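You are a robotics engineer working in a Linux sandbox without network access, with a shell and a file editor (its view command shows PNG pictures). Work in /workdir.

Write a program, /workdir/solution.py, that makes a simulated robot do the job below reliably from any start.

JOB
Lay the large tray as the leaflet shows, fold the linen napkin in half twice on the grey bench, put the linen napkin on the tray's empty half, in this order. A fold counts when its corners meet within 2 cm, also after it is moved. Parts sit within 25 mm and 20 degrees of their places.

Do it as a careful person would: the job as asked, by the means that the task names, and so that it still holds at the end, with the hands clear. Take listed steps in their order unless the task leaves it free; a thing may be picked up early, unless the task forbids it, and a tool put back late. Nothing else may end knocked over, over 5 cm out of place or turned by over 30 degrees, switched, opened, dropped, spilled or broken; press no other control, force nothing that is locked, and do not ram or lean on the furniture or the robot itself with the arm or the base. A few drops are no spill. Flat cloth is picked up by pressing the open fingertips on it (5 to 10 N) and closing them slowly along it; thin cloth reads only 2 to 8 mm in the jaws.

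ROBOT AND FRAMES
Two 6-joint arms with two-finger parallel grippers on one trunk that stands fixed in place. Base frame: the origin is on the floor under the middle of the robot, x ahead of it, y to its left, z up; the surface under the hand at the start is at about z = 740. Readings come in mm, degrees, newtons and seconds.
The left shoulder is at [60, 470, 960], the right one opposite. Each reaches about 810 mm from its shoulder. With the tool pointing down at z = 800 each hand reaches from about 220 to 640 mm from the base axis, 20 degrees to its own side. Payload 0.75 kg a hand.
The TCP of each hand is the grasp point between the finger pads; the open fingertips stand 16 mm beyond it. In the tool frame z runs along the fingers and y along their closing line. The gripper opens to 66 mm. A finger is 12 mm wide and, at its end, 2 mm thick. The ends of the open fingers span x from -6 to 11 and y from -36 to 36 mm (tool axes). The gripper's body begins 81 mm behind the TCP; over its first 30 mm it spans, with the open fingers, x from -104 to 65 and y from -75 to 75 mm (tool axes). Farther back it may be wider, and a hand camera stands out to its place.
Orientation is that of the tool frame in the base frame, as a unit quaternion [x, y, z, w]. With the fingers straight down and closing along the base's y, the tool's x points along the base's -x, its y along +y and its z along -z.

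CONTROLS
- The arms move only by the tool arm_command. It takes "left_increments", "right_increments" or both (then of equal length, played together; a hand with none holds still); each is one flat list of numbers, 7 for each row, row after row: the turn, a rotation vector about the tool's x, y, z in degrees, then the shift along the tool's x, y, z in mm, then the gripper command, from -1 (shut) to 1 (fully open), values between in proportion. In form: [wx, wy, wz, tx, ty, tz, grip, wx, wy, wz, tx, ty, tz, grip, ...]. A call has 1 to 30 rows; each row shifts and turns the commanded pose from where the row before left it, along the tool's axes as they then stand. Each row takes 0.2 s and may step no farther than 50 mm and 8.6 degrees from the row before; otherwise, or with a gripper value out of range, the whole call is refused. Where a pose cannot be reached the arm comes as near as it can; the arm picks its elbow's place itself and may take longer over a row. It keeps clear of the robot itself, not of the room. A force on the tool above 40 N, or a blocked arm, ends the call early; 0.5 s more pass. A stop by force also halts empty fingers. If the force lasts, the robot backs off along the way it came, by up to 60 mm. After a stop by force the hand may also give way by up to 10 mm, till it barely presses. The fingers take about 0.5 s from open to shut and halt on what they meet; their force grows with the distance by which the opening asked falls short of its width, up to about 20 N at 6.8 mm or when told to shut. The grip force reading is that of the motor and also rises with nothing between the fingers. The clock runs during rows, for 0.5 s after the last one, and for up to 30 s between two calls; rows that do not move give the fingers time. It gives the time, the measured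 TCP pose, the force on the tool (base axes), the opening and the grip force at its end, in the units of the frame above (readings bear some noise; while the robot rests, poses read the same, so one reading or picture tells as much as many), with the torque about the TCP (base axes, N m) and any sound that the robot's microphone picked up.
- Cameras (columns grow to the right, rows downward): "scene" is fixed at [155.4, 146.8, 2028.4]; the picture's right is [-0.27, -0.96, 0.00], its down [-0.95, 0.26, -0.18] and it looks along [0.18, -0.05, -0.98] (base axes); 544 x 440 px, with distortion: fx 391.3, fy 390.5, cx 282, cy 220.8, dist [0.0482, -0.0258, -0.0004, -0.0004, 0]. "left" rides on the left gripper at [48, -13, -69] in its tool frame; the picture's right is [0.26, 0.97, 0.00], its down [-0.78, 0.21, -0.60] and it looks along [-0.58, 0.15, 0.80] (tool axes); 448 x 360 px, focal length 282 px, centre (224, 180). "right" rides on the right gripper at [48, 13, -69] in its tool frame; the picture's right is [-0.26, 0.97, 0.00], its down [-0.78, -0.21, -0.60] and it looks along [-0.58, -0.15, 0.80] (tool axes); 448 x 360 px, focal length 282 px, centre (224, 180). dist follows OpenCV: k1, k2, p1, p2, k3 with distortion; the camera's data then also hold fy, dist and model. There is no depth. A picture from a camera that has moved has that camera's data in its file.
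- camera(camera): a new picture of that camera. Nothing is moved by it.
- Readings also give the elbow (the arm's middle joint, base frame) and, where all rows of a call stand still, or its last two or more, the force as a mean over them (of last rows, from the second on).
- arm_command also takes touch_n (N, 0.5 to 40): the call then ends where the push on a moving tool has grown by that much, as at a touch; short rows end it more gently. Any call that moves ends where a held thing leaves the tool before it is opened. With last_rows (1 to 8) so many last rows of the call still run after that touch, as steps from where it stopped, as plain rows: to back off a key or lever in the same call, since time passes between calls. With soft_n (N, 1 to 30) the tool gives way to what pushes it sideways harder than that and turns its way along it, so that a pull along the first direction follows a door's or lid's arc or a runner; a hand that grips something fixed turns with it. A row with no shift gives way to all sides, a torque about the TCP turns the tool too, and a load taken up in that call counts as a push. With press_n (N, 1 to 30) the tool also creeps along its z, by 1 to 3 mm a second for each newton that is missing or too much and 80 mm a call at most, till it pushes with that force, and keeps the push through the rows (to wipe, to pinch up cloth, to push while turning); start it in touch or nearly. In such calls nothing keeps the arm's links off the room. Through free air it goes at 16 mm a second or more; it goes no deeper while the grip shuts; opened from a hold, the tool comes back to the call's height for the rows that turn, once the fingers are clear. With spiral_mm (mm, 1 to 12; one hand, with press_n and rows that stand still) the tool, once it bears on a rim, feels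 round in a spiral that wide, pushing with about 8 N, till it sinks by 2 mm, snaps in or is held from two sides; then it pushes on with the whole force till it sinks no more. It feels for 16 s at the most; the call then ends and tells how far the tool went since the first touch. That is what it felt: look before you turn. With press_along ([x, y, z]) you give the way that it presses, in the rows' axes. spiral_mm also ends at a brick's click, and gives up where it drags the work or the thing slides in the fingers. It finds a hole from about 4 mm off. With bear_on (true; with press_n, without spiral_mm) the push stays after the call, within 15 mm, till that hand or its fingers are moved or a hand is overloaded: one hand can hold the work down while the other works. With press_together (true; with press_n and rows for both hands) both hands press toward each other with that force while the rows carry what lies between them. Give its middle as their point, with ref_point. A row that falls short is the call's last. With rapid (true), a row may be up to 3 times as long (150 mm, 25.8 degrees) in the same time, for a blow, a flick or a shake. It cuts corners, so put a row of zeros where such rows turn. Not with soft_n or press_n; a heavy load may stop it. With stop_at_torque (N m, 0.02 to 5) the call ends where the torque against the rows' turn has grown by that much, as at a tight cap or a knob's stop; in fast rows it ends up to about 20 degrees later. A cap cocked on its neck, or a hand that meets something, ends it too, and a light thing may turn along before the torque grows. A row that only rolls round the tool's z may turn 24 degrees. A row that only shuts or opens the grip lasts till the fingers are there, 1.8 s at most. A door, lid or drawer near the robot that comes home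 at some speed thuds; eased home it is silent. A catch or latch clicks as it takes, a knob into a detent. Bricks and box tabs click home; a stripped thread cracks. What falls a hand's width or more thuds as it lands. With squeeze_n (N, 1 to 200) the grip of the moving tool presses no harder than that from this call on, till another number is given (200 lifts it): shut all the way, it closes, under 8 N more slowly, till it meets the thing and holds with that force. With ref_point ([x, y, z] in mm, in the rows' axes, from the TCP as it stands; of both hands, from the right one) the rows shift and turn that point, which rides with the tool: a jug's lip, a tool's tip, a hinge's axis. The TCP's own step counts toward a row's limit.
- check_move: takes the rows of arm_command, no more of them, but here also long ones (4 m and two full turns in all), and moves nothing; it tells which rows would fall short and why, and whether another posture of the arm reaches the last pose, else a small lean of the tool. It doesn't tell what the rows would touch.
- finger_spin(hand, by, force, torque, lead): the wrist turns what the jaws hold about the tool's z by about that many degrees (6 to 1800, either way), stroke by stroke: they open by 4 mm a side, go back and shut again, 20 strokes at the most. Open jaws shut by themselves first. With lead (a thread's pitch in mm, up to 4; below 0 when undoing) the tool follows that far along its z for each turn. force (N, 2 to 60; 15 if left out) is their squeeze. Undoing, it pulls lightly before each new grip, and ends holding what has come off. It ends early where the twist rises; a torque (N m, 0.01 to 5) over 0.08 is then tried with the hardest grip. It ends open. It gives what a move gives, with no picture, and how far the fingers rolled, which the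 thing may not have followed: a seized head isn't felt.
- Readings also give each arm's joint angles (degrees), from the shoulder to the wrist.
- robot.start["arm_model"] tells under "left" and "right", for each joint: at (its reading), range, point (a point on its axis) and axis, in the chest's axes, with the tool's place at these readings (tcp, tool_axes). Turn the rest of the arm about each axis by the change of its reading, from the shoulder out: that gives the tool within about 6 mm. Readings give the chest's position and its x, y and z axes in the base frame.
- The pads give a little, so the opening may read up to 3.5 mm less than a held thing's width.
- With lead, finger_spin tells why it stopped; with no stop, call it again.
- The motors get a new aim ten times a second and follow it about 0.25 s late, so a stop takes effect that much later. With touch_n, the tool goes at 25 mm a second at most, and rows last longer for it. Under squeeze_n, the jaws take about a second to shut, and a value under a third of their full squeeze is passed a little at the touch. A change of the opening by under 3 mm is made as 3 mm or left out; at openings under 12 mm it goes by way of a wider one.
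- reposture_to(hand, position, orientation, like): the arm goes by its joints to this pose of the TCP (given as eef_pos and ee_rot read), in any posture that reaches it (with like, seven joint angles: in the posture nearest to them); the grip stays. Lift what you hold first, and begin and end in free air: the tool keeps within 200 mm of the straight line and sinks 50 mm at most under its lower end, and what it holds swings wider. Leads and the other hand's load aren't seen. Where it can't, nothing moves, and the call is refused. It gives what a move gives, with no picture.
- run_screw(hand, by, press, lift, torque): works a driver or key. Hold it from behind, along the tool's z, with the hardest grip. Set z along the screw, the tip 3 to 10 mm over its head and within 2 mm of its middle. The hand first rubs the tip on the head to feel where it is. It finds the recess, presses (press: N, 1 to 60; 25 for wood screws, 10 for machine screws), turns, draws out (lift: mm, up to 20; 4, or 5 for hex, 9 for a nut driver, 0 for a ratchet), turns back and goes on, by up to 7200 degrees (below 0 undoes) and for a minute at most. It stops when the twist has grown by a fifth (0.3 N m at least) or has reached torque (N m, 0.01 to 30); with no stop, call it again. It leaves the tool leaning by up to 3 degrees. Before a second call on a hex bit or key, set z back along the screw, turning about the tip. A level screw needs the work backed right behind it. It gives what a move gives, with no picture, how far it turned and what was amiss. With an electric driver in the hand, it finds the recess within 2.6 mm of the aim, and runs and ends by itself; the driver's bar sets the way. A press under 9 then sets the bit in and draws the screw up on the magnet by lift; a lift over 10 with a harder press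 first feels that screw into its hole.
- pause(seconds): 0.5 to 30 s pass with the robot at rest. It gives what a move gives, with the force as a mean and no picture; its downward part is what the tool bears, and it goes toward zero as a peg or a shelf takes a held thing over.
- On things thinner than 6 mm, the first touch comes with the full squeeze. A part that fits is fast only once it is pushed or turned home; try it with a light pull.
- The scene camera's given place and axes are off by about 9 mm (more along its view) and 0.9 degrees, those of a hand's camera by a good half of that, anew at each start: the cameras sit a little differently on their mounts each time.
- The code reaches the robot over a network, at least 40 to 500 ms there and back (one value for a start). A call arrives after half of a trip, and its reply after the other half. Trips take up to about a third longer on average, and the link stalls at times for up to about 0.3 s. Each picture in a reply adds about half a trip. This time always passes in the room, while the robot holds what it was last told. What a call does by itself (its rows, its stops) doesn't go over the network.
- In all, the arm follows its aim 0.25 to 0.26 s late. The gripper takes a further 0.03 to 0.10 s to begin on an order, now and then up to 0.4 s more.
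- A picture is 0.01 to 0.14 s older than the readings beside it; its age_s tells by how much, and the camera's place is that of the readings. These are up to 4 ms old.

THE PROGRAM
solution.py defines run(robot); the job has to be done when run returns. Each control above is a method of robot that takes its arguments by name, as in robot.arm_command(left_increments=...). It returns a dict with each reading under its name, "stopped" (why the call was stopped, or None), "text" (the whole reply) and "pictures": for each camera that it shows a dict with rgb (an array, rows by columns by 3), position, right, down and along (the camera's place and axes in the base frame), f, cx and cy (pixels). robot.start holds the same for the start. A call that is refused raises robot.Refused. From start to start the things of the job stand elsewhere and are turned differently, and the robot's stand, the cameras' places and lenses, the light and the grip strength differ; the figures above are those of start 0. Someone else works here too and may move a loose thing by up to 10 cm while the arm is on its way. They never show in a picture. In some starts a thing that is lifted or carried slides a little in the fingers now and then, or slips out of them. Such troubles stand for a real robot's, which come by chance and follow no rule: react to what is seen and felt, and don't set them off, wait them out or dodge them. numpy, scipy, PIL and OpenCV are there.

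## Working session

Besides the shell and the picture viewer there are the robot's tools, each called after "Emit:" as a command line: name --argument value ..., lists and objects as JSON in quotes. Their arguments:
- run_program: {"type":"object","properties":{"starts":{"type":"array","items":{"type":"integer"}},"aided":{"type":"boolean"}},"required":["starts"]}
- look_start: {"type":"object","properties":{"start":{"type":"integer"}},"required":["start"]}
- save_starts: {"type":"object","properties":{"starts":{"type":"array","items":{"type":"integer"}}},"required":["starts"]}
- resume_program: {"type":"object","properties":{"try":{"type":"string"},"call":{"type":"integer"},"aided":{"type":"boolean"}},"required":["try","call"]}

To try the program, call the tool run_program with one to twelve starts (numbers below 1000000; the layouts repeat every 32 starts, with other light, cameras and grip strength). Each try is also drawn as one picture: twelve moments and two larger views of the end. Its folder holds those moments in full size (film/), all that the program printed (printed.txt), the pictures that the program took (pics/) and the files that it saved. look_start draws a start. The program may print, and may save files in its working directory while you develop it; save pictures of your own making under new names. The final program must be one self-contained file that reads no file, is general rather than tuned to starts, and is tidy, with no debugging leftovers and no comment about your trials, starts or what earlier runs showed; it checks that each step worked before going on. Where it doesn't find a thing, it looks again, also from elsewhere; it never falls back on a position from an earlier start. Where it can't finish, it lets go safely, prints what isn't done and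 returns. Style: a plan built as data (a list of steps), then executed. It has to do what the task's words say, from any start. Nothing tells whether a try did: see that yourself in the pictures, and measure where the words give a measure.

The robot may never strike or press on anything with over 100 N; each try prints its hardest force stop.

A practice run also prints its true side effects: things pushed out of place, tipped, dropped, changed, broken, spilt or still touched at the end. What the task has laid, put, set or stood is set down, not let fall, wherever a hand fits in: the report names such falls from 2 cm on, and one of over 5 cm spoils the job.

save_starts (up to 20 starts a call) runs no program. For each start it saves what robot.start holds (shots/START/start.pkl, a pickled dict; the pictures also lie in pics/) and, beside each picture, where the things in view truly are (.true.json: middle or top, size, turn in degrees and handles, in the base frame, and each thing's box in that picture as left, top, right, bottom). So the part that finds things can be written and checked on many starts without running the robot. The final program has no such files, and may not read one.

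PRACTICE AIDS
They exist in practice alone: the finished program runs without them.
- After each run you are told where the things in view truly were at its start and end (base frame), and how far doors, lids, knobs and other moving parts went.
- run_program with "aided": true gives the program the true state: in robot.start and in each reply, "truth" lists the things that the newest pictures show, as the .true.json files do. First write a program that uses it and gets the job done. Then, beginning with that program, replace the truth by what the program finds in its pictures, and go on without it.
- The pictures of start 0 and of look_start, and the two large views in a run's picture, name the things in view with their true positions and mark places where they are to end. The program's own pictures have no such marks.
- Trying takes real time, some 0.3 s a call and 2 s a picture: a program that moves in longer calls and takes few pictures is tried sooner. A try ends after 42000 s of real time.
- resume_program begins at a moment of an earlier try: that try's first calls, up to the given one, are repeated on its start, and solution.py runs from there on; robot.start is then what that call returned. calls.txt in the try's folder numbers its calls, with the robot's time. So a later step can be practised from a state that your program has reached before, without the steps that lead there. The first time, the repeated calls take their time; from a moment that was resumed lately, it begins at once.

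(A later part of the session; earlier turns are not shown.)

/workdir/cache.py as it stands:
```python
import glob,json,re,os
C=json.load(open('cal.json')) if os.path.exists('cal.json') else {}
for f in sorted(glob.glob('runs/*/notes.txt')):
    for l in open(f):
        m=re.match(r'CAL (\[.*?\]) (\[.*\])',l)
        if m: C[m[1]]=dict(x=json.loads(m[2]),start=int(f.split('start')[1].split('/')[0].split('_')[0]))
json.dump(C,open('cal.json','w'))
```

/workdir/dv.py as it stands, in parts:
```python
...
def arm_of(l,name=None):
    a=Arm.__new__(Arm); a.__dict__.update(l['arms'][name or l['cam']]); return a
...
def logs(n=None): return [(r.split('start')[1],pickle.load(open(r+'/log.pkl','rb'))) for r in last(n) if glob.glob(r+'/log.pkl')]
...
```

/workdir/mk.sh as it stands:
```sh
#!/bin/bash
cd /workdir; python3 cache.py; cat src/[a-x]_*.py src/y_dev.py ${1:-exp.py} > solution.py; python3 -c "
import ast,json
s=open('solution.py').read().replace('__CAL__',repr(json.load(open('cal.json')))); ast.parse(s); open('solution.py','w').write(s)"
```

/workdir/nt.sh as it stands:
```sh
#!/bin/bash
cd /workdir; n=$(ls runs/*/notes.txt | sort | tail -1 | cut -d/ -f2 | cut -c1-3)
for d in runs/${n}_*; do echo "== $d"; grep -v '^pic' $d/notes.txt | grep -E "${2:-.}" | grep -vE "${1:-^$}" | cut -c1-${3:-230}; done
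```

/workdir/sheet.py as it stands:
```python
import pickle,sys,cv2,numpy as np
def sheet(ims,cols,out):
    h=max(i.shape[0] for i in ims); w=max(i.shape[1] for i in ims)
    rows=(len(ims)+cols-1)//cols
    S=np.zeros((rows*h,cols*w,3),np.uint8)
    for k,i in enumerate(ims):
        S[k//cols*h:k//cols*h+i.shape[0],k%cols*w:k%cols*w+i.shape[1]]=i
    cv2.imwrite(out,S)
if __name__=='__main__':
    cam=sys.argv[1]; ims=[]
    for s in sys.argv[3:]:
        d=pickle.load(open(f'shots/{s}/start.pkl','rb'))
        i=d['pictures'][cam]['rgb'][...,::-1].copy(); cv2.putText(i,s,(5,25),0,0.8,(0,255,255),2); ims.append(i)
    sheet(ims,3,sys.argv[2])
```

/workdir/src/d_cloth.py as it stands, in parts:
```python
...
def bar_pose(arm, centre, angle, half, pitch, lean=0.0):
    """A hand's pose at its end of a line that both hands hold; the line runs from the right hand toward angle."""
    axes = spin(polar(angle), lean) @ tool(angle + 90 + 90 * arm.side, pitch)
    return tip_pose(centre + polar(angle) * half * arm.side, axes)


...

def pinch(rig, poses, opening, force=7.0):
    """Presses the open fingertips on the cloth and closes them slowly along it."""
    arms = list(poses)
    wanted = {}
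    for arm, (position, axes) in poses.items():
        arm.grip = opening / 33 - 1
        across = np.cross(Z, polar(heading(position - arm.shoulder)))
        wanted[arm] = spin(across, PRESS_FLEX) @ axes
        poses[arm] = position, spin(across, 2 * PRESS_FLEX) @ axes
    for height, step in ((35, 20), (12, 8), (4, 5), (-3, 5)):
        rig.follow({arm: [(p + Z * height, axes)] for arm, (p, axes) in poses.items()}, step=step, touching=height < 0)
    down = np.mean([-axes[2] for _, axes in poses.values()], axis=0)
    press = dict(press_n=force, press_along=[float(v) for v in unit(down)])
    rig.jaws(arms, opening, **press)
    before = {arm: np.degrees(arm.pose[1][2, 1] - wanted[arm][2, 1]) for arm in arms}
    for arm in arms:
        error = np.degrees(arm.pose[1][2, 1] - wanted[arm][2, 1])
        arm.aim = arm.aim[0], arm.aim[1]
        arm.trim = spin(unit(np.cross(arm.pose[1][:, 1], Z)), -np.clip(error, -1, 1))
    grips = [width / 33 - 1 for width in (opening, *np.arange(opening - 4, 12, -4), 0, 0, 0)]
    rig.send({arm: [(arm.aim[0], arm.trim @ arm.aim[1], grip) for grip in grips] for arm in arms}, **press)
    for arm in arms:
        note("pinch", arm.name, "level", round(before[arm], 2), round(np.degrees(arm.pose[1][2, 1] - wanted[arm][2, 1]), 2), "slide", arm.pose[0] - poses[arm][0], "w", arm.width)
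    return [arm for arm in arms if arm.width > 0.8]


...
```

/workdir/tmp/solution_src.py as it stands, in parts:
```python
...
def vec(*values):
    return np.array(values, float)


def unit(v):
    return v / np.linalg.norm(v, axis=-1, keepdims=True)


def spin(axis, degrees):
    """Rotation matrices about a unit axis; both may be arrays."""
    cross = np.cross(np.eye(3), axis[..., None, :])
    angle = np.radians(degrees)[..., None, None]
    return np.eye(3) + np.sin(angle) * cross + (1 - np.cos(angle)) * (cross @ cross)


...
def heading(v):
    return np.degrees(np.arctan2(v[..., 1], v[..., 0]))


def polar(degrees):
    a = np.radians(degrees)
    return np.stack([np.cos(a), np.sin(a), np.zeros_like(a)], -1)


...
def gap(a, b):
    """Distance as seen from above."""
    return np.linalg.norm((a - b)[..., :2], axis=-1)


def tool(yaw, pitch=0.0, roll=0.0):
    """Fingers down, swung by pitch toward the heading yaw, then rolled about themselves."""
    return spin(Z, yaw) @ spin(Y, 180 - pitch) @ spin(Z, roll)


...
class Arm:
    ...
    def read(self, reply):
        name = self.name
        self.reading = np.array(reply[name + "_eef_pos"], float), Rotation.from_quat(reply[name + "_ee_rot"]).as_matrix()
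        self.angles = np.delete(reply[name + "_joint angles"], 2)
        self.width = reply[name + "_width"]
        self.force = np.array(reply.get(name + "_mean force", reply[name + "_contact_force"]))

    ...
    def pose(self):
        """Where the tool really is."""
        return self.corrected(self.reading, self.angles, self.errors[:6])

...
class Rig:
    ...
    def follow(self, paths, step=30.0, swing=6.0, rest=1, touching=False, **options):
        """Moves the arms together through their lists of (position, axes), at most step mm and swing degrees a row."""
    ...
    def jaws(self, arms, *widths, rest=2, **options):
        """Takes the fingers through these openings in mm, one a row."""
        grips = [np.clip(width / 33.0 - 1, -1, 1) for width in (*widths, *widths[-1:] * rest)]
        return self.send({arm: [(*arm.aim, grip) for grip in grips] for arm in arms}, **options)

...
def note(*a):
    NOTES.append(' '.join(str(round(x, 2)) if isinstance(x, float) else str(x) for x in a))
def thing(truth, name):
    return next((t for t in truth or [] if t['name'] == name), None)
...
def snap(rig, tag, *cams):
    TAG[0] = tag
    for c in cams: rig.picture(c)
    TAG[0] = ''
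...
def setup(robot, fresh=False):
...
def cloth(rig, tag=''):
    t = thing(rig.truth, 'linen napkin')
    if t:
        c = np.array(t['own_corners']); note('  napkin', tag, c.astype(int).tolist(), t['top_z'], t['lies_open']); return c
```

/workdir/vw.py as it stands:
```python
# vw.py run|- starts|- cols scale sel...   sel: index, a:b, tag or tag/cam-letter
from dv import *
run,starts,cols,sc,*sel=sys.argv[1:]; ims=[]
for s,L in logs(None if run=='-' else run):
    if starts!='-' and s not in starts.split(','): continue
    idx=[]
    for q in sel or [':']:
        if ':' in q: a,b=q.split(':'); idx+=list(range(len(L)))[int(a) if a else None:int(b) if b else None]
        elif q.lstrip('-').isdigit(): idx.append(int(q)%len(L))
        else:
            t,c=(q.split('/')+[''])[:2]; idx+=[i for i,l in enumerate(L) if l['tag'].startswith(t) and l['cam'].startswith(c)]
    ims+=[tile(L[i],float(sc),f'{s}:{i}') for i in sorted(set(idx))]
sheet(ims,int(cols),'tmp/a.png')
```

```bash
cd /workdir; ./nt.sh 'pinched|hang|laid' . 200;  python3 vw.py - - 7 0.6 1end/r 2shut 2hang 2laid 2end
```

```text
== runs/013_start1
  napkin  [[305, 85, 740], [315, -195, 740], [595, -185, 740], [585, 95, 740]] 740.0 1.0
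variant 15 30 30 16 16 15
1 pitches [(np.float64(6.0), np.float64(15.949634607523771)), (np.float64(6.0), np.float64(6.895931343978873))] [(np.float64(-6.0), np.float64(0.502476719423233)), (np.float64(6.0), np.float64(-6.1275
pinch left level 0.06 0.92 slide [ 4.9 -6.8 -0.1] w 1.7
pinch right level 0.03 -0.53 slide [ 6.7  5.  -0.2] w 2.0
[1.7, 2.0] None
[(1.7, array([1.1, 1.9, 4.5])), (2.0, array([ 4.2,  5.3, -4. ]))] None
  napkin end [[373, 109, 740], [494, -131, 740], [543, -120, 740], [387, 112, 740]] 769.0 0.42
RESULT1 [14.  3.  0.] [49. 11.  0.]
2 pitches [(np.float64(36.0), np.float64(-12.445291320324074)), (np.float64(36.0), np.float64(6.383398839757092))] [(np.float64(36.0), np.float64(-12.850582261325386)), (np.float64(36.0), np.float64(2
pinch left level -5.64 -3.79 slide [-54.5  47.1   2.2] w 0.0
pinch right level 1.97 0.59 slide [0.6 1.  1.4] w 0.0
pinch left level -3.56 -1.13 slide [-49.5  43.    2. ] w 1.5
pinch right level 0.33 0.8 slide [-5.3  7.   1.6] w 0.0
pinch right level -1.16 0.45 slide [-2.7  4.3  1.5] w 0.0
[1.5, 0.0] None
[(1.5, array([-85.4,  47.2,  -2.2])), (0.0, array([-57.6,  12.1,   1.8]))] None
  napkin end [[378, 97, 742], [497, -121, 740], [543, -107, 740], [382, 101, 740]] 767.0 0.38
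RESULT2 263.03 [[ -72.   104.5    1.5]
 [  47.  -113.5   -0.5]
 [  93.   -99.5   -0.5]
 [ -68.   108.5   -0.5]]
== runs/013_start129
  napkin  [[305, 85, 740], [315, -195, 740], [595, -185, 740], [585, 95, 740]] 740.0 1.0
variant 1 26 50 20 20 15
1 pitches [(np.float64(6.0), np.float64(15.949634607523771)), (np.float64(6.0), np.float64(6.895931343978873))] [(np.float64(-6.0), np.float64(6.653637787769071)), (np.float64(6.0), np.float64(-6.1085
pinch left level 0.12 0.12 slide [ 0.7 -3.  -0.4] w 1.8
pinch right level 0.12 -0.21 slide [ 4.2  1.  -1.1] w 1.8
[1.8, 1.8] None
[(1.8, array([3.1, 1.1, 2.7])), (1.8, array([ 0.4, -0.2, -5.3]))] None
  napkin end [[334, 116, 740], [512, -100, 740], [522, -93, 741], [338, 118, 740]] 767.0 0.39
RESULT1 [4. 2. 0.] [10.  7.  1.]
2 pitches [(np.float64(36.0), np.float64(-2.0218986798885794)), (np.float64(36.0), np.float64(4.003993859932203))] [(np.float64(36.0), np.float64(-12.752281644792617)), (np.float64(36.0), np.float64(3
pinch left level -1.38 -0.25 slide [-10.1   4.7   1.7] w 2.0
pinch right level -0.05 0.65 slide [-7.1 10.   0.6] w 0.0
pinch right level -0.25 0.4 slide [-5.4 10.4  0.5] w 0.0
pinch right level -0.42 0.51 slide [-3.4  9.5  0.6] w 0.0
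[2.0, 0.0] None
[(2.0, array([-45.3,  45.7,  24.1])), (0.0, array([ 1.6, -5.7,  5.9]))] None
  napkin end [[333, 137, 740], [404, 111, 745], [507, 122, 745], [342, 145, 743]] 792.0 0.23
RESULT2 174.72 [[-63.5   8.2  -3.2]
 [  7.5 -17.8   1.8]
 [110.5  -6.8   1.8]
 [-54.5  16.2  -0.2]]
== runs/013_start161
  napkin  [[305, 85, 740], [315, -195, 740], [595, -185, 740], [585, 95, 740]] 740.0 1.0
variant 25 34 34 12 14 25
1 pitches [(np.float64(6.0), np.float64(15.949634607523771)), (np.float64(6.0), np.float64(6.895931343978873))] [(np.float64(-6.0), np.float64(-4.895749784542943)), (np.float64(6.0), np.float64(-6.067
pinch left level -0.15 0.39 slide [ 2.9 -2.  -1.2] w 1.7
pinch right level 0.21 -0.27 slide [ 3.2  0.6 -1.1] w 1.7
[1.5, 1.5] None
[(1.5, array([1.6, 0.2, 5.4])), (1.5, array([ 4.9,  7.9, -2.9]))] None
  napkin end [[346, 141, 740], [534, -67, 740], [539, -65, 741], [357, 146, 744]] 764.0 0.44
RESULT1 [11.  5.  4.] [5. 2. 1.]
2 pitches [(np.float64(36.0), np.float64(0.6947714320583316)), (np.float64(36.0), np.float64(2.800745530568527))] [(np.float64(36.0), np.float64(-13.388706034721821)), (np.float64(36.0), np.float64(1.
pinch left level 0.38 0.57 slide [ 0.9 -0.5  1. ] w 25.6
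pinch right level -0.16 0.22 slide [-0.8  3.   0.8] w 25.6
[1.5, 0.0] None
[(1.5, array([-58. ,  43.1,  85. ])), (0.0, array([-51.8,  35.5,  75.7]))] None
  napkin end [[339, 160, 741], [478, -37, 745], [389, 94, 740], [359, 74, 743]] 825.0 0.3
RESULT2 241.13 [[ -52.2   87.2   -1.2]
 [  86.8 -109.8    2.8]
 [  -2.2   21.2   -2.2]
 [ -32.2    1.2    0.8]]
== runs/013_start33
  napkin  [[305, 85, 740], [315, -195, 740], [595, -185, 740], [585, 95, 740]] 740.0 1.0
variant 1 30 40 20 16 1
1 pitches [(np.float64(6.0), np.float64(15.949634607523771)), (np.float64(6.0), np.float64(6.895931343978873))] [(np.float64(-6.0), np.float64(6.653637787769071)), (np.float64(6.0), np.float64(-6.069)
pinch left level -0.19 0.45 slide [ 4.2 -2.1 -0.2] w 1.6
pinch right level 0.35 -1.11 slide [ 5.3  3.  -1.3] w 1.6
[1.6, 1.6] None
[(1.6, array([3.7, 0.6, 2.9])), (1.6, array([4.9, 2.7, 5.3]))] None
  napkin end [[346, 120, 740], [522, -98, 740], [525, -96, 740], [378, 121, 774]] 774.0 0.41
RESULT1 [32.  1. 34.] [3. 2. 0.]
2 pitches [(np.float64(36.0), np.float64(-12.600634143823669)), (np.float64(36.0), np.float64(5.845413832381324))] [(np.float64(36.0), np.float64(-12.557413455913917)), (np.float64(36.0), np.float64(-
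pinch left level -4.96 -2.99 slide [-32.5  22.3   2.7] w 1.7
pinch right level 1.71 0.4 slide [2.4 4.3 0.7] w 3.6
[1.7, 0.0] None
[(1.7, array([-59.1,  36.6,   7.7])), (0.0, array([-44. ,  38.1,  -4.7]))] None
  napkin end [[363, 108, 740], [539, -99, 740], [547, -87, 740], [436, 95, 767]] 767.0 0.4
RESULT2 271.71 [[-108.2  103.8   -6.8]
 [  67.8 -103.2   -6.8]
 [  75.8  -91.2   -6.8]
 [ -35.2   90.8   20.2]]
== runs/013_start65
  napkin  [[305, 85, 740], [315, -195, 740], [595, -185, 740], [585, 95, 740]] 740.0 1.0
variant 25 30 30 25 16 25
1 pitches [(np.float64(6.0), np.float64(15.949634607523771)), (np.float64(6.0), np.float64(6.895931343978873))] [(np.float64(-6.0), np.float64(-4.895749784542943)), (np.float64(6.0), np.float64(-6.058
pinch left level -0.19 0.36 slide [ 3.2 -4.  -1.4] w 1.5
pinch right level 0.12 -0.53 slide [ 6.9  3.6 -0.4] w 1.5
[1.5, 1.5] None
[(1.5, array([2.6, 0.9, 2.7])), (1.5, array([ 4.9,  5.9, -4.9]))] None
  napkin end [[349, 122, 740], [548, -75, 740], [549, -82, 742], [365, 129, 740]] 765.0 0.42
RESULT1 [16.  7.  0.] [ 1. -7.  2.]
2 pitches [(np.float64(36.0), np.float64(-6.24442466079627)), (np.float64(36.0), np.float64(-0.34651795559866816))] [(np.float64(36.0), np.float64(-13.38008190201289)), (np.float64(36.0), np.float64(1
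pinch left level -2.97 -1.84 slide [-14.9  10.5   1. ] w 0.0
pinch right level 1.03 0.24 slide [-6.3  2.7  1. ] w 0.0
pinch left level -2.86 -0.05 slide [-15.3   8.2   0.9] w 17.9
pinch right level 0.06 0.05 slide [-3.   1.3  1.1] w 18.5
[1.5, 0.0] None
[(1.5, array([-46.4,  46.7,  -2.6])), (0.0, array([-38.7,  46.1,  -2.6]))] None
  napkin end [[344, 131, 740], [538, -23, 740], [543, -37, 743], [359, 136, 740]] 764.0 0.4
RESULT2 260.45 [[-102.    79.2   -0.8]
 [  92.   -74.8   -0.8]
 [  97.   -88.8    2.2]
 [ -87.    84.2   -0.8]]
== runs/013_start97
  napkin  [[305, 85, 740], [315, -195, 740], [595, -185, 740], [585, 95, 740]] 740.0 1.0
variant 15 26 40 16 20 15
1 pitches [(np.float64(6.0), np.float64(15.949634607523771)), (np.float64(6.0), np.float64(6.895931343978873))] [(np.float64(-6.0), np.float64(0.502476719423233)), (np.float64(6.0), np.float64(-6.117)
pinch left level -0.07 0.72 slide [ 4.1 -3.8 -1.5] w 1.6
pinch right level 0.59 -0.32 slide [ 2.6  1.5 -0.7] w 1.6
[1.6, 1.6] None
[(1.6, array([ 1. , -0.6,  8.4])), (1.6, array([ 3.1,  3. , -5.1]))] None
  napkin end [[369, 114, 740], [519, -113, 740], [546, -104, 745], [375, 117, 741]] 766.0 0.43
RESULT1 [6. 3. 1.] [27.  9.  5.]
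2 pitches [(np.float64(36.0), np.float64(-12.259292626674679)), (np.float64(36.0), np.float64(5.8096404579567285))] [(np.float64(36.0), np.float64(-12.576384000645206)), (np.float64(36.0), np.float64(
pinch left level -5.29 -3.61 slide [-36.9  31.6   0.8] w 0.0
pinch right level 1.35 0.69 slide [-0.4 -1.   0.9] w 0.0
pinch left level -1.43 0.8 slide [-29.7  23.5   1.2] w 26.8
pinch right level -0.47 -0.22 slide [-4.3 -2.9  1.3] w 28.4
[1.6, 0.0] None
[(1.6, array([-64.3,  36.6,  -3.5])), (0.0, array([-58.1,  27.8,  -3.8]))] None
  napkin end [[360, 133, 740], [520, -41, 740], [541, -23, 745], [359, 134, 741]] 763.0 0.4
RESULT2 240.39 [[-85.   82.2  -1.5]
 [ 75.  -91.8  -1.5]
 [ 96.  -73.8   3.5]
 [-86.   83.2  -0.5]]
```

View /workdir/tmp/a.png

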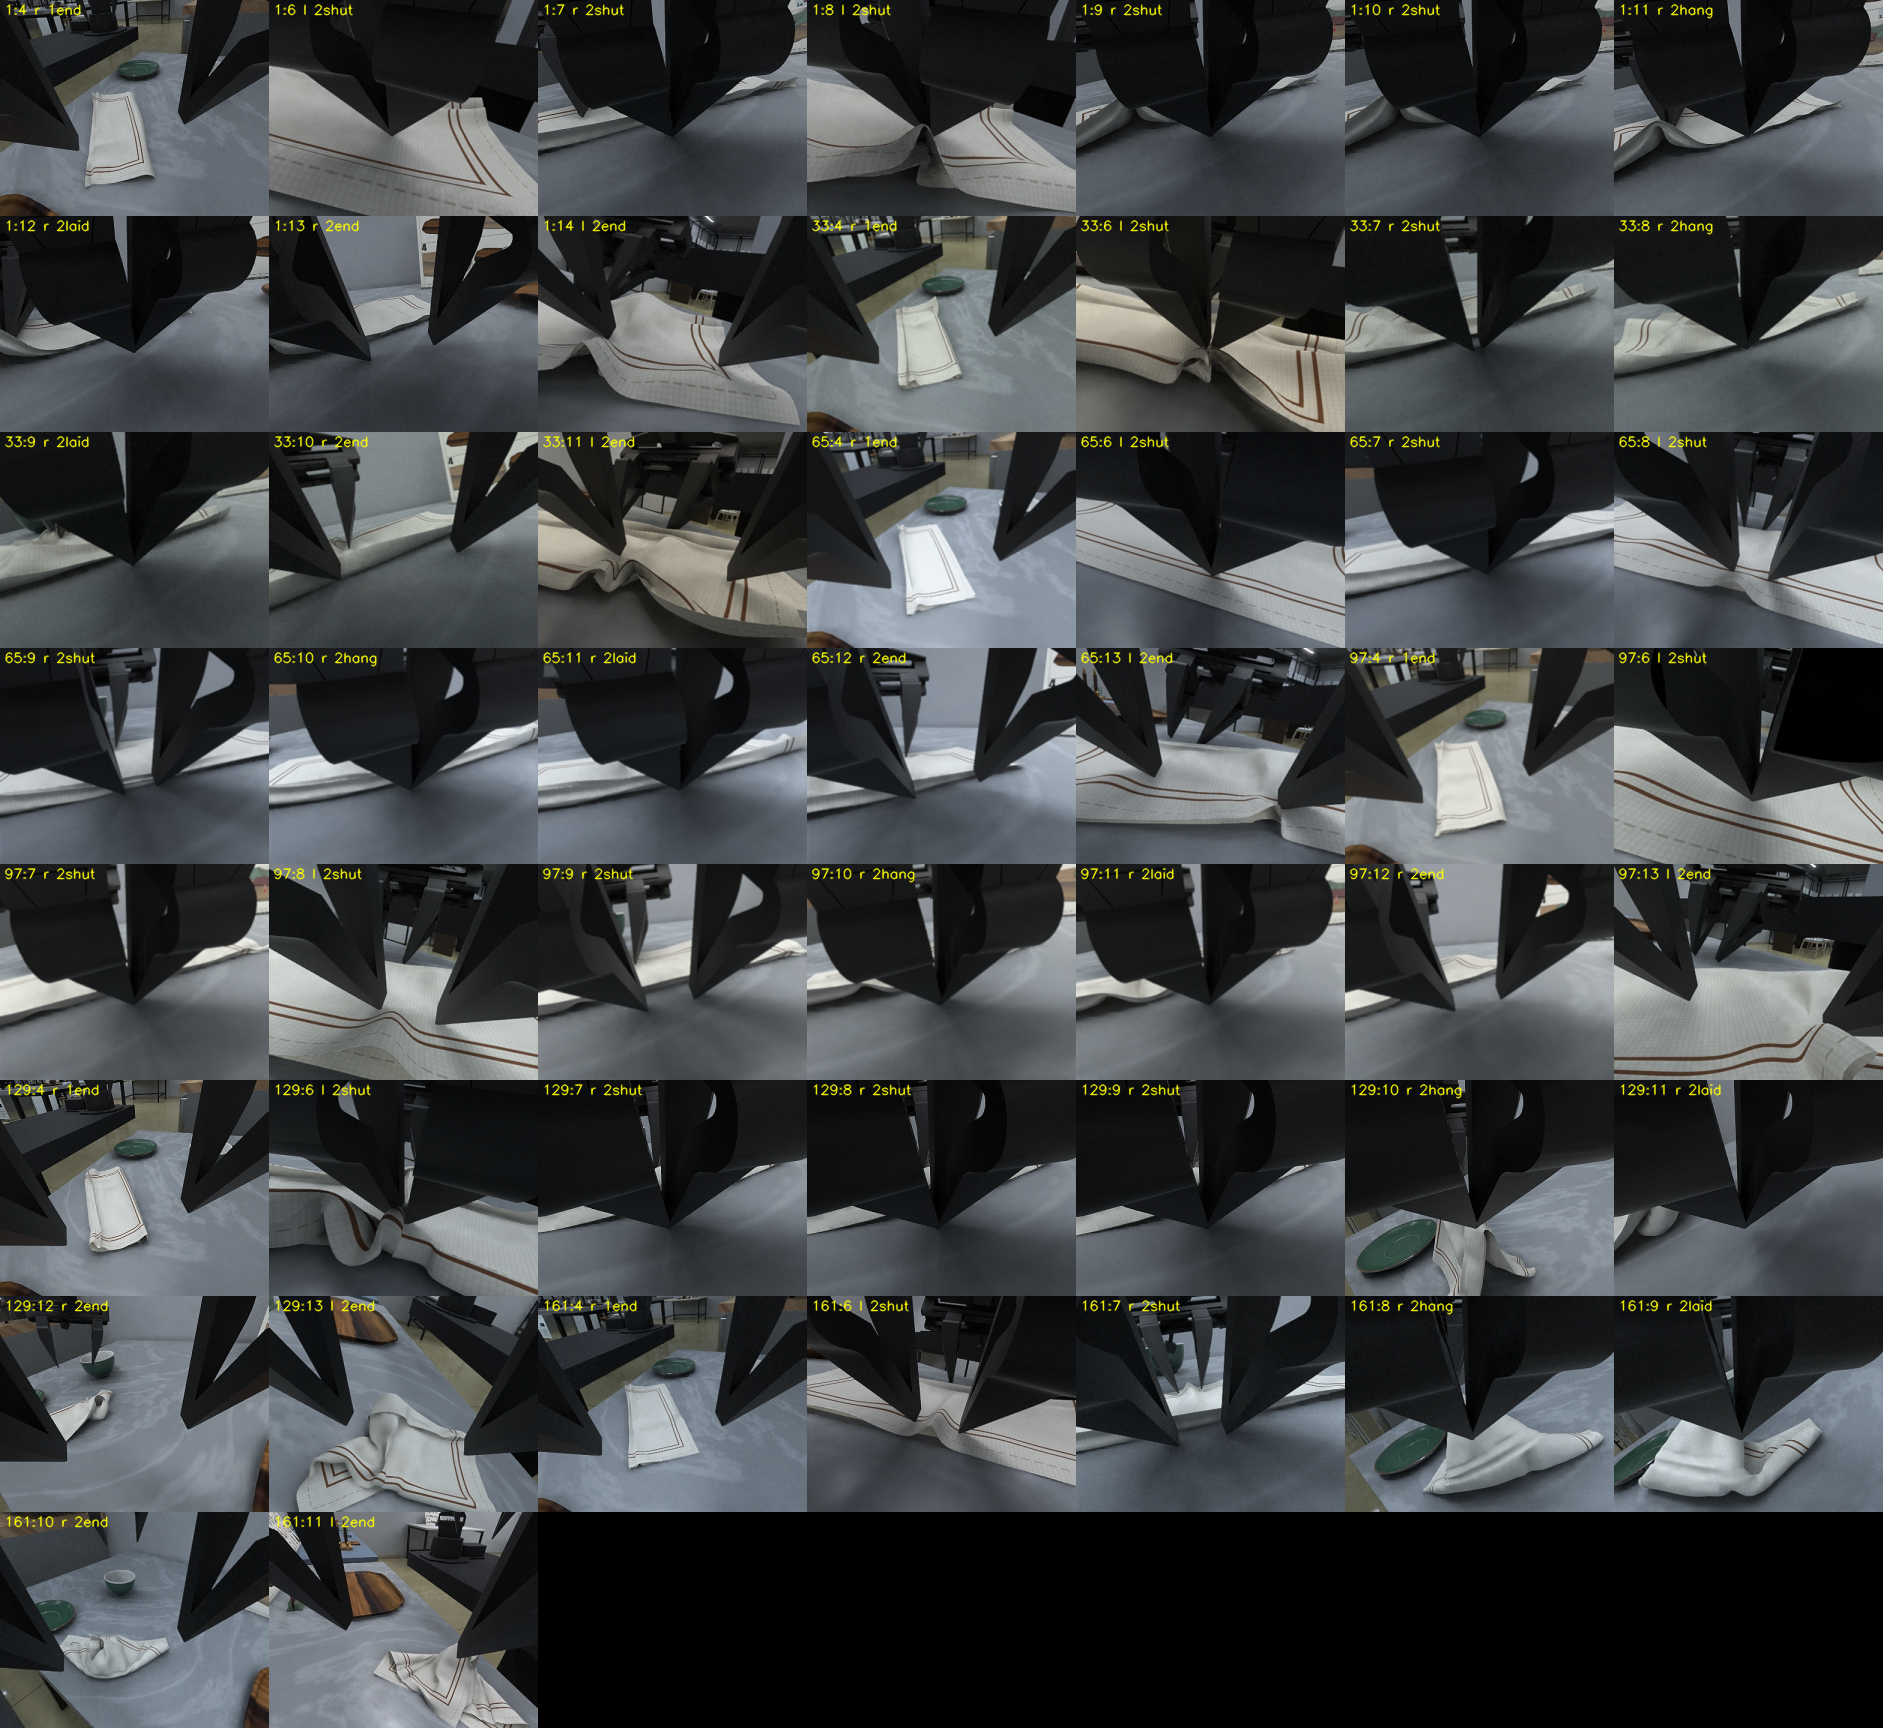

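```bash
cd /workdir && cat > t5.py <<'E'
from dv import *
for s,L in logs('013'):
    sh=[l for l in L if l['tag']=='1shut'][-1]; c=np.array(thing(sh['truth'],'linen napkin')['own_corners'])
    out=[]
    for n,(i,j) in (('left',(0,3)),('right',(1,2))):
        a=arm_of(sh,n); p=a.pose[0]+a.pose[1][:,2]*16; f=unit(c[j]-c[i]); out.append('%s near %.0f far %.0f'%(n,(p-c[i])@f,(c[j]-p)@f))
    h=[l for l in L if l['tag']=='1hang'][-1]; t=thing(h['truth'],'linen napkin')
    print(s,*out,'hang',np.array(t['own_corners']).astype(int).tolist() if t else None, [arm_of(h,n).pose[0].round() for n in('left','right')])
E
python3 t5.py; python3 vw.py - - 6 0.7 1hang 1laid 1end/l
```

```text
1 left near 118 far 122 right near 119 far 127 hang [[378, 148, 763], [529, -87, 758], [539, -79, 747], [390, 157, 758]] [array([399., 137., 886.]), array([528., -73., 880.])]
33 left near 117 far 122 right near 122 far 120 hang [[380, 155, 769], [494, -95, 744], [513, -90, 743], [399, 163, 767]] [array([400., 137., 888.]), array([508., -87., 866.])]
65 left near 125 far 115 right near 120 far 121 hang [[381, 154, 769], [540, -74, 751], [557, -61, 754], [399, 168, 770]] [array([401., 137., 891.]), array([542., -63., 876.])]
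97 left near 125 far 126 right near 126 far 128 hang [[386, 161, 764], [528, -80, 747], [536, -72, 744], [396, 168, 763]] [array([401., 139., 888.]), array([527., -72., 876.])]
129 left near 126 far 122 right near 126 far 126 hang [[391, 156, 767], [515, -93, 756], [518, -94, 755], [405, 159, 768]] [array([401., 137., 890.]), array([512., -86., 879.])]
161 left near 122 far 117 right near 120 far 122 hang [[385, 151, 767], [539, -80, 763], [562, -64, 763], [398, 161, 768]] [array([401., 137., 890.]), array([546., -62., 885.])]
```

View /workdir/tmp/a.png

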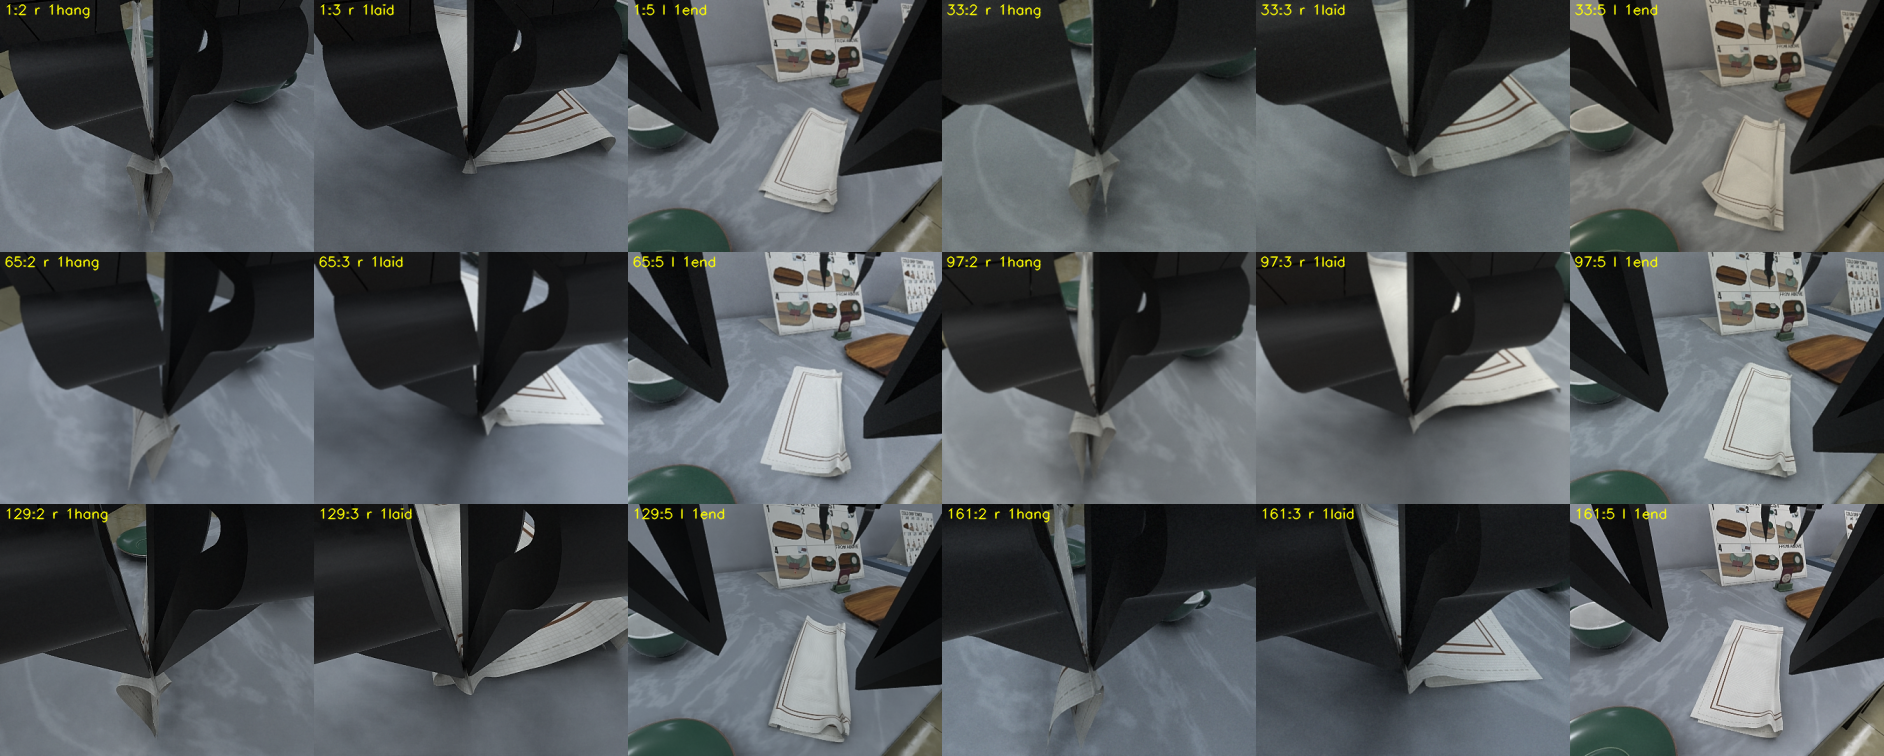

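```bash
cd /workdir
python3 - <<'E'
s=open('src/d_cloth.py').read()
a=s.index('def pinch(')
s=s[:a]+'''def pinch(rig, poses, opening, force=7.0):
    """Presses the open fingertips on the cloth and closes them slowly along it."""
    arms = list(poses)
    for arm, (position, axes) in poses.items():
        arm.grip = opening / 33 - 1
        poses[arm] = position, spin(np.cross(Z, polar(heading(position - arm.shoulder))), PRESS_FLEX) @ axes
    for height, step in ((35, 20), (12, 8), (4, 5), (-3, 5)):
        rig.follow({arm: [(p + Z * height, axes)] for arm, (p, axes) in poses.items()}, step=step, touching=height < 0)
    down = np.mean([-axes[2] for _, axes in poses.values()], axis=0)
    rig.jaws(arms, *[opening] * 4, *np.arange(opening - 4, 12, -4), 0, press_n=force, press_along=[float(v) for v in unit(down)])
    for arm in arms:
        note("pinch", arm.name, "level", round(np.degrees(arm.pose[1][2, 1]) * np.sign(arm.pose[1][:, 1] @ (arm.pose[0] - arm.shoulder)), 2), "slide", arm.pose[0] - poses[arm][0], "w", arm.width, rig.reply["stopped"])
    return [arm for arm in arms if arm.width > 0.8]


PRESS_FLEX = 1.7
'''
open('src/d_cloth.py','w').write(s)
E
cat > exp.py <<'E'
def quiet(rig):
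    rig.truth = rig.robot.camera(camera='left').get('truth'); t = thing(rig.truth, 'linen napkin')
    return np.array(t['own_corners']) if t else None
@dev
def run(robot):
    rig = setup(robot)
    variant = [1, 33, 65, 97, 129, 161].index(rig.start_no)
    rig.follow({a: [(vec(400, a.side * 250, 960), tool(-a.side * 60))] for a in rig.arms})
    c = cloth(rig)
    opening, inset, spread, lean, drop, sweep = [(30, 15, 0, 30, 5, 28), (30, 9, 0, 30, 25, 0), (24, 15, 4, 15, 5, 28), (24, 9, 4, 15, 25, 0), (30, 15, -5, 38, 8, 10), (26, 12, 8, 0, 4, 30)][variant]
    note('variant', opening, inset, spread, lean, drop, sweep)
    c0, a0, half = c.mean(0), heading(c[0] - c[1]), 140 - inset
    rig.follow({a: [bar_pose(a, c0 + Z * 90, a0, half + 30, 9)] for a in rig.arms})
    todo = list(rig.arms)
    for k in range(3):
        held = pinch(rig, {a: bar_pose(a, c0, a0, half, 9) for a in todo}, opening)
        todo = [a for a in todo if a not in held]
        if not todo: break
        rig.follow({a: [(a.pose[0] + Z * 30, a.pose[1])] for a in todo})
    c = quiet(rig); tips = [a.pose[0] + a.pose[1] @ vec(6, 0, 16) for a in rig.arms]
    note('free', [(round((tips[i] - c[i])[0]), round((c[3 - i] - tips[i])[0])) for i in (0, 1)])
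    half = gap(*tips) / 2 + spread / 2
    def go(keys, **o): return rig.follow({a: [bar_pose(a, vec(x, -50, 740 + z), 90, half, 12, -l) for x, z, l in keys] for a in rig.arms}, **o)
    free = 140 - opening / 2
    x = 450; go([(x, 15, 0)], step=10)
    plans = [(0.25, 8), (1.0, 12), (0.5, 16), (0.25, 28), (0.5, 8), (0.25, 16)]
    for k, (slope, step) in enumerate(plans):
        last = k == len(plans) - 1; l = min(lean, 25) if not last else lean
        go([(max(x, 420), 70, 5), (515, free + 10, 8)], step=25, rest=2)
        x1 = 515 - 22 / slope; x = min(x1 - (free - 12 - drop) * (0.8 if slope < 0.4 else 1), 380); x = max(x, 340)
        go([(x1, free - 12, 10), (x, drop if last else 6, l)], step=step)
        c = quiet(rig)
        if c is not None: note(f'slope {slope} step {step}', 'top-bottom', (c[3] - c[0]), (c[2] - c[1]), 'len', c[:, 0] - x, rig.reply['stopped'])
    snap(rig, 'laid', 'right')
    if drop > 10:
        rig.jaws(rig.arms, 14, 20); go([(x - 10, drop + 15, lean)])
    else:
        rig.jaws(rig.arms, 14); go([(x - sweep, drop, min(lean, 25))], step=8)
    go([(x - 10, 80, 10)], step=12)
    rig.left.grip = rig.right.grip = 1
    rig.follow({a: [bar_pose(a, vec(x + 60, -50, 900), 90, 230, 20)] for a in rig.arms}, rest=2); snap(rig, 'end', 'right', 'left')
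    c = cloth(rig, 'end'); note('RESULT', c[3] - c[0], c[2] - c[1])
E
./mk.sh
```

```text
(no output)
```

Emit:
run_program --starts '[1,33,65,97,129,161]' --aided true

```text
start 1: the program ran to its end; ended at 76 s after 35 calls; force stops 0; side effects: none; picture: runs/014_start1/film.png
truly, at the start (base frame, mm): green saucer middle [337.0, 254.0, 751.0], turned -117.0 degrees; green cup middle [594.0, 213.0, 771.0], turned 32.0 degrees; sugar sachet middle [635.0, -357.0, 781.0], turned -95.0 degrees; linen napkin middle [450.0, -50.0, 740.0], its own corners [[305.0, 85.0, 740.0], [315.0, -195.0, 740.0], [595.0, -185.0, 740.0], [585.0, 95.0, 740.0]], 100% lying open; grey bench top [610.0, -150.0, 740.0], turned -90.0 degrees; tray's empty half top [440.0, -332.0, 748.0], turned -90.0 degrees; microwave timer dial middle [600.0, 827.0, 1007.0], turned to 0.0 degrees (shut 0.0, open 300.0); microwave power dial middle [600.0, 827.0, 1104.0], turned to 180.0 degrees (shut 0.0, open 180.0); large wooden tray middle [440.0, -415.0, 748.0], turned -90.0 degrees; sugar holder middle [635.0, -357.0, 752.0], turned -95.0 degrees; leaflet middle [806.0, -377.0, 873.0], turned -96.0 degrees
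truly, at the end (base frame, mm): green saucer middle [337.0, 254.0, 751.0], turned -117.0 degrees; green cup middle [594.0, 213.0, 771.0], turned 32.0 degrees; sugar sachet middle [635.0, -357.0, 781.0], turned -95.0 degrees; linen napkin middle [392.0, -52.0, 743.0], its own corners [[454.0, 88.0, 740.0], [450.0, -192.0, 740.0], [457.0, -195.0, 740.0], [462.0, 85.0, 740.0]], 48% lying open; grey bench top [610.0, -150.0, 740.0], turned -90.0 degrees; tray's empty half top [440.0, -332.0, 748.0], turned -90.0 degrees; large wooden tray middle [440.0, -415.0, 748.0], turned -90.0 degrees; sugar holder middle [635.0, -357.0, 752.0], turned -95.0 degrees; leaflet middle [806.0, -377.0, 873.0], turned -96.0 degrees
truly, parts that move: microwave timer dial turns from 0 (shut) to 300 (open) degrees: 0 at the start, 0 to 0 on the way, 0 at the end; microwave power dial turns from 0 (shut) to 180 (open) degrees: 180 at the start, 180 to 180 on the way, 180 at the end

start 33: the program ran to its end; ended at 85 s after 40 calls; force stops 0; side effects: none; picture: runs/014_start33/film.png
truly, at the start (base frame, mm): green saucer middle [337.0, 254.0, 751.0], turned -117.0 degrees; green cup middle [594.0, 213.0, 771.0], turned 32.0 degrees; sugar sachet middle [635.0, -357.0, 781.0], turned -95.0 degrees; linen napkin middle [450.0, -50.0, 740.0], its own corners [[305.0, 85.0, 740.0], [315.0, -195.0, 740.0], [595.0, -185.0, 740.0], [585.0, 95.0, 740.0]], 100% lying open; grey bench top [610.0, -150.0, 740.0], turned -90.0 degrees; tray's empty half top [440.0, -332.0, 748.0], turned -90.0 degrees; large wooden tray middle [440.0, -415.0, 748.0], turned -90.0 degrees; sugar holder middle [635.0, -357.0, 752.0], turned -95.0 degrees; leaflet middle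 [806.0, -377.0, 873.0], turned -96.0 degrees
truly, at the end (base frame, mm): green saucer middle [337.0, 254.0, 751.0], turned -117.0 degrees; green cup middle [594.0, 213.0, 771.0], turned 32.0 degrees; sugar sachet middle [635.0, -357.0, 781.0], turned -95.0 degrees; linen napkin middle [432.0, 27.0, 748.0], its own corners [[390.0, 171.0, 763.0], [371.0, -81.0, 740.0], [581.0, -41.0, 740.0], [467.0, 112.0, 765.0]], 48% lying open; grey bench top [610.0, -150.0, 740.0], turned -90.0 degrees; tray's empty half top [440.0, -332.0, 748.0], turned -90.0 degrees; large wooden tray middle [440.0, -415.0, 748.0], turned -90.0 degrees; sugar holder middle [635.0, -357.0, 752.0], turned -95.0 degrees; leaflet middle [806.0, -377.0, 873.0], turned -96.0 degrees

start 65: the program ran to its end; ended at 82 s after 41 calls; force stops 0; side effects: none; picture: runs/014_start65/film.png
truly, at the start (base frame, mm): green saucer middle [337.0, 254.0, 751.0], turned -117.0 degrees; green cup middle [594.0, 213.0, 771.0], turned 32.0 degrees; sugar sachet middle [635.0, -357.0, 781.0], turned -95.0 degrees; linen napkin middle [450.0, -50.0, 740.0], its own corners [[305.0, 85.0, 740.0], [315.0, -195.0, 740.0], [595.0, -185.0, 740.0], [585.0, 95.0, 740.0]], 100% lying open; grey bench top [610.0, -150.0, 740.0], turned -90.0 degrees; tray's empty half top [440.0, -332.0, 748.0], turned -90.0 degrees; large wooden tray middle [440.0, -415.0, 748.0], turned -90.0 degrees; sugar holder middle [635.0, -357.0, 752.0], turned -95.0 degrees
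truly, at the end (base frame, mm): green saucer middle [337.0, 254.0, 751.0], turned -117.0 degrees; green cup middle [594.0, 213.0, 771.0], turned 32.0 degrees; sugar sachet middle [635.0, -357.0, 781.0], turned -95.0 degrees; linen napkin middle [376.0, -48.0, 743.0], its own corners [[429.0, 96.0, 742.0], [447.0, -184.0, 740.0], [445.0, -183.0, 741.0], [426.0, 96.0, 742.0]], 41% lying open; grey bench top [610.0, -150.0, 740.0], turned -90.0 degrees; tray's empty half top [440.0, -332.0, 748.0], turned -90.0 degrees; large wooden tray middle [440.0, -415.0, 748.0], turned -90.0 degrees; sugar holder middle [635.0, -357.0, 752.0], turned -95.0 degrees; leaflet middle [806.0, -377.0, 873.0], turned -96.0 degrees

start 97: the program ran to its end; ended at 67 s after 34 calls; force stops 0; side effects: none; picture: runs/014_start97/film.png
truly, at the start (base frame, mm): green saucer middle [337.0, 254.0, 751.0], turned -117.0 degrees; green cup middle [594.0, 213.0, 771.0], turned 32.0 degrees; sugar sachet middle [635.0, -357.0, 781.0], turned -95.0 degrees; linen napkin middle [450.0, -50.0, 740.0], its own corners [[305.0, 85.0, 740.0], [315.0, -195.0, 740.0], [595.0, -185.0, 740.0], [585.0, 95.0, 740.0]], 100% lying open; grey bench top [610.0, -150.0, 740.0], turned -90.0 degrees; tray's empty half top [440.0, -332.0, 748.0], turned -90.0 degrees
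truly, at the end (base frame, mm): green saucer middle [337.0, 254.0, 751.0], turned -117.0 degrees; green cup middle [594.0, 213.0, 771.0], turned 32.0 degrees; sugar sachet middle [635.0, -357.0, 781.0], turned -95.0 degrees; linen napkin middle [385.0, -55.0, 745.0], its own corners [[447.0, 80.0, 740.0], [433.0, -200.0, 740.0], [423.0, -189.0, 741.0], [452.0, 87.0, 745.0]], 41% lying open; grey bench top [610.0, -150.0, 740.0], turned -90.0 degrees; tray's empty half top [440.0, -332.0, 748.0], turned -90.0 degrees; large wooden tray middle [440.0, -415.0, 748.0], turned -90.0 degrees; sugar holder middle [635.0, -357.0, 752.0], turned -95.0 degrees; leaflet middle [806.0, -377.0, 873.0], turned -96.0 degrees

start 129: the program ran to its end; ended at 70 s after 35 calls; force stops 0; side effects: none; picture: runs/014_start129/film.png
truly, at the start (base frame, mm): green saucer middle [337.0, 254.0, 751.0], turned -117.0 degrees; green cup middle [594.0, 213.0, 771.0], turned 32.0 degrees; sugar sachet middle [635.0, -357.0, 781.0], turned -95.0 degrees; linen napkin middle [450.0, -50.0, 740.0], its own corners [[305.0, 85.0, 740.0], [315.0, -195.0, 740.0], [595.0, -185.0, 740.0], [585.0, 95.0, 740.0]], 100% lying open; grey bench top [610.0, -150.0, 740.0], turned -90.0 degrees; tray's empty half top [440.0, -332.0, 748.0], turned -90.0 degrees; large wooden tray middle [440.0, -415.0, 748.0], turned -90.0 degrees; sugar holder middle [635.0, -357.0, 752.0], turned -95.0 degrees
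truly, at the end (base frame, mm): green saucer middle [337.0, 254.0, 751.0], turned -117.0 degrees; green cup middle [594.0, 213.0, 771.0], turned 32.0 degrees; sugar sachet middle [635.0, -357.0, 781.0], turned -95.0 degrees; linen napkin middle [393.0, -51.0, 742.0], its own corners [[459.0, 90.0, 740.0], [460.0, -190.0, 740.0], [454.0, -191.0, 744.0], [451.0, 89.0, 741.0]], 47% lying open; grey bench top [610.0, -150.0, 740.0], turned -90.0 degrees; tray's empty half top [440.0, -332.0, 748.0], turned -90.0 degrees; large wooden tray middle [440.0, -415.0, 748.0], turned -90.0 degrees; sugar holder middle [635.0, -357.0, 752.0], turned -95.0 degrees; leaflet middle [806.0, -377.0, 873.0], turned -96.0 degrees

start 161: the program ran to its end; ended at 67 s after 35 calls; force stops 0; side effects: none; picture: runs/014_start161/film.png
truly, at the start (base frame, mm): green saucer middle [337.0, 254.0, 751.0], turned -117.0 degrees; green cup middle [594.0, 213.0, 771.0], turned 32.0 degrees; sugar sachet middle [635.0, -357.0, 781.0], turned -95.0 degrees; linen napkin middle [450.0, -50.0, 740.0], its own corners [[305.0, 85.0, 740.0], [315.0, -195.0, 740.0], [595.0, -185.0, 740.0], [585.0, 95.0, 740.0]], 100% lying open; grey bench top [610.0, -150.0, 740.0], turned -90.0 degrees; tray's empty half top [440.0, -332.0, 748.0], turned -90.0 degrees; large wooden tray middle [440.0, -415.0, 748.0], turned -90.0 degrees; sugar holder middle [635.0, -357.0, 752.0], turned -95.0 degrees
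truly, at the end (base frame, mm): green saucer middle [337.0, 254.0, 751.0], turned -117.0 degrees; green cup middle [594.0, 213.0, 771.0], turned 32.0 degrees; sugar sachet middle [635.0, -357.0, 781.0], turned -95.0 degrees; linen napkin middle [363.0, -45.0, 744.0], its own corners [[426.0, 92.0, 740.0], [411.0, -187.0, 740.0], [421.0, -189.0, 740.0], [438.0, 90.0, 740.0]], 43% lying open; grey bench top [610.0, -150.0, 740.0], turned -90.0 degrees; tray's empty half top [440.0, -332.0, 748.0], turned -90.0 degrees; large wooden tray middle [440.0, -415.0, 748.0], turned -90.0 degrees; sugar holder middle [635.0, -357.0, 752.0], turned -95.0 degrees; leaflet middle [806.0, -377.0, 873.0], turned -96.0 degrees
```

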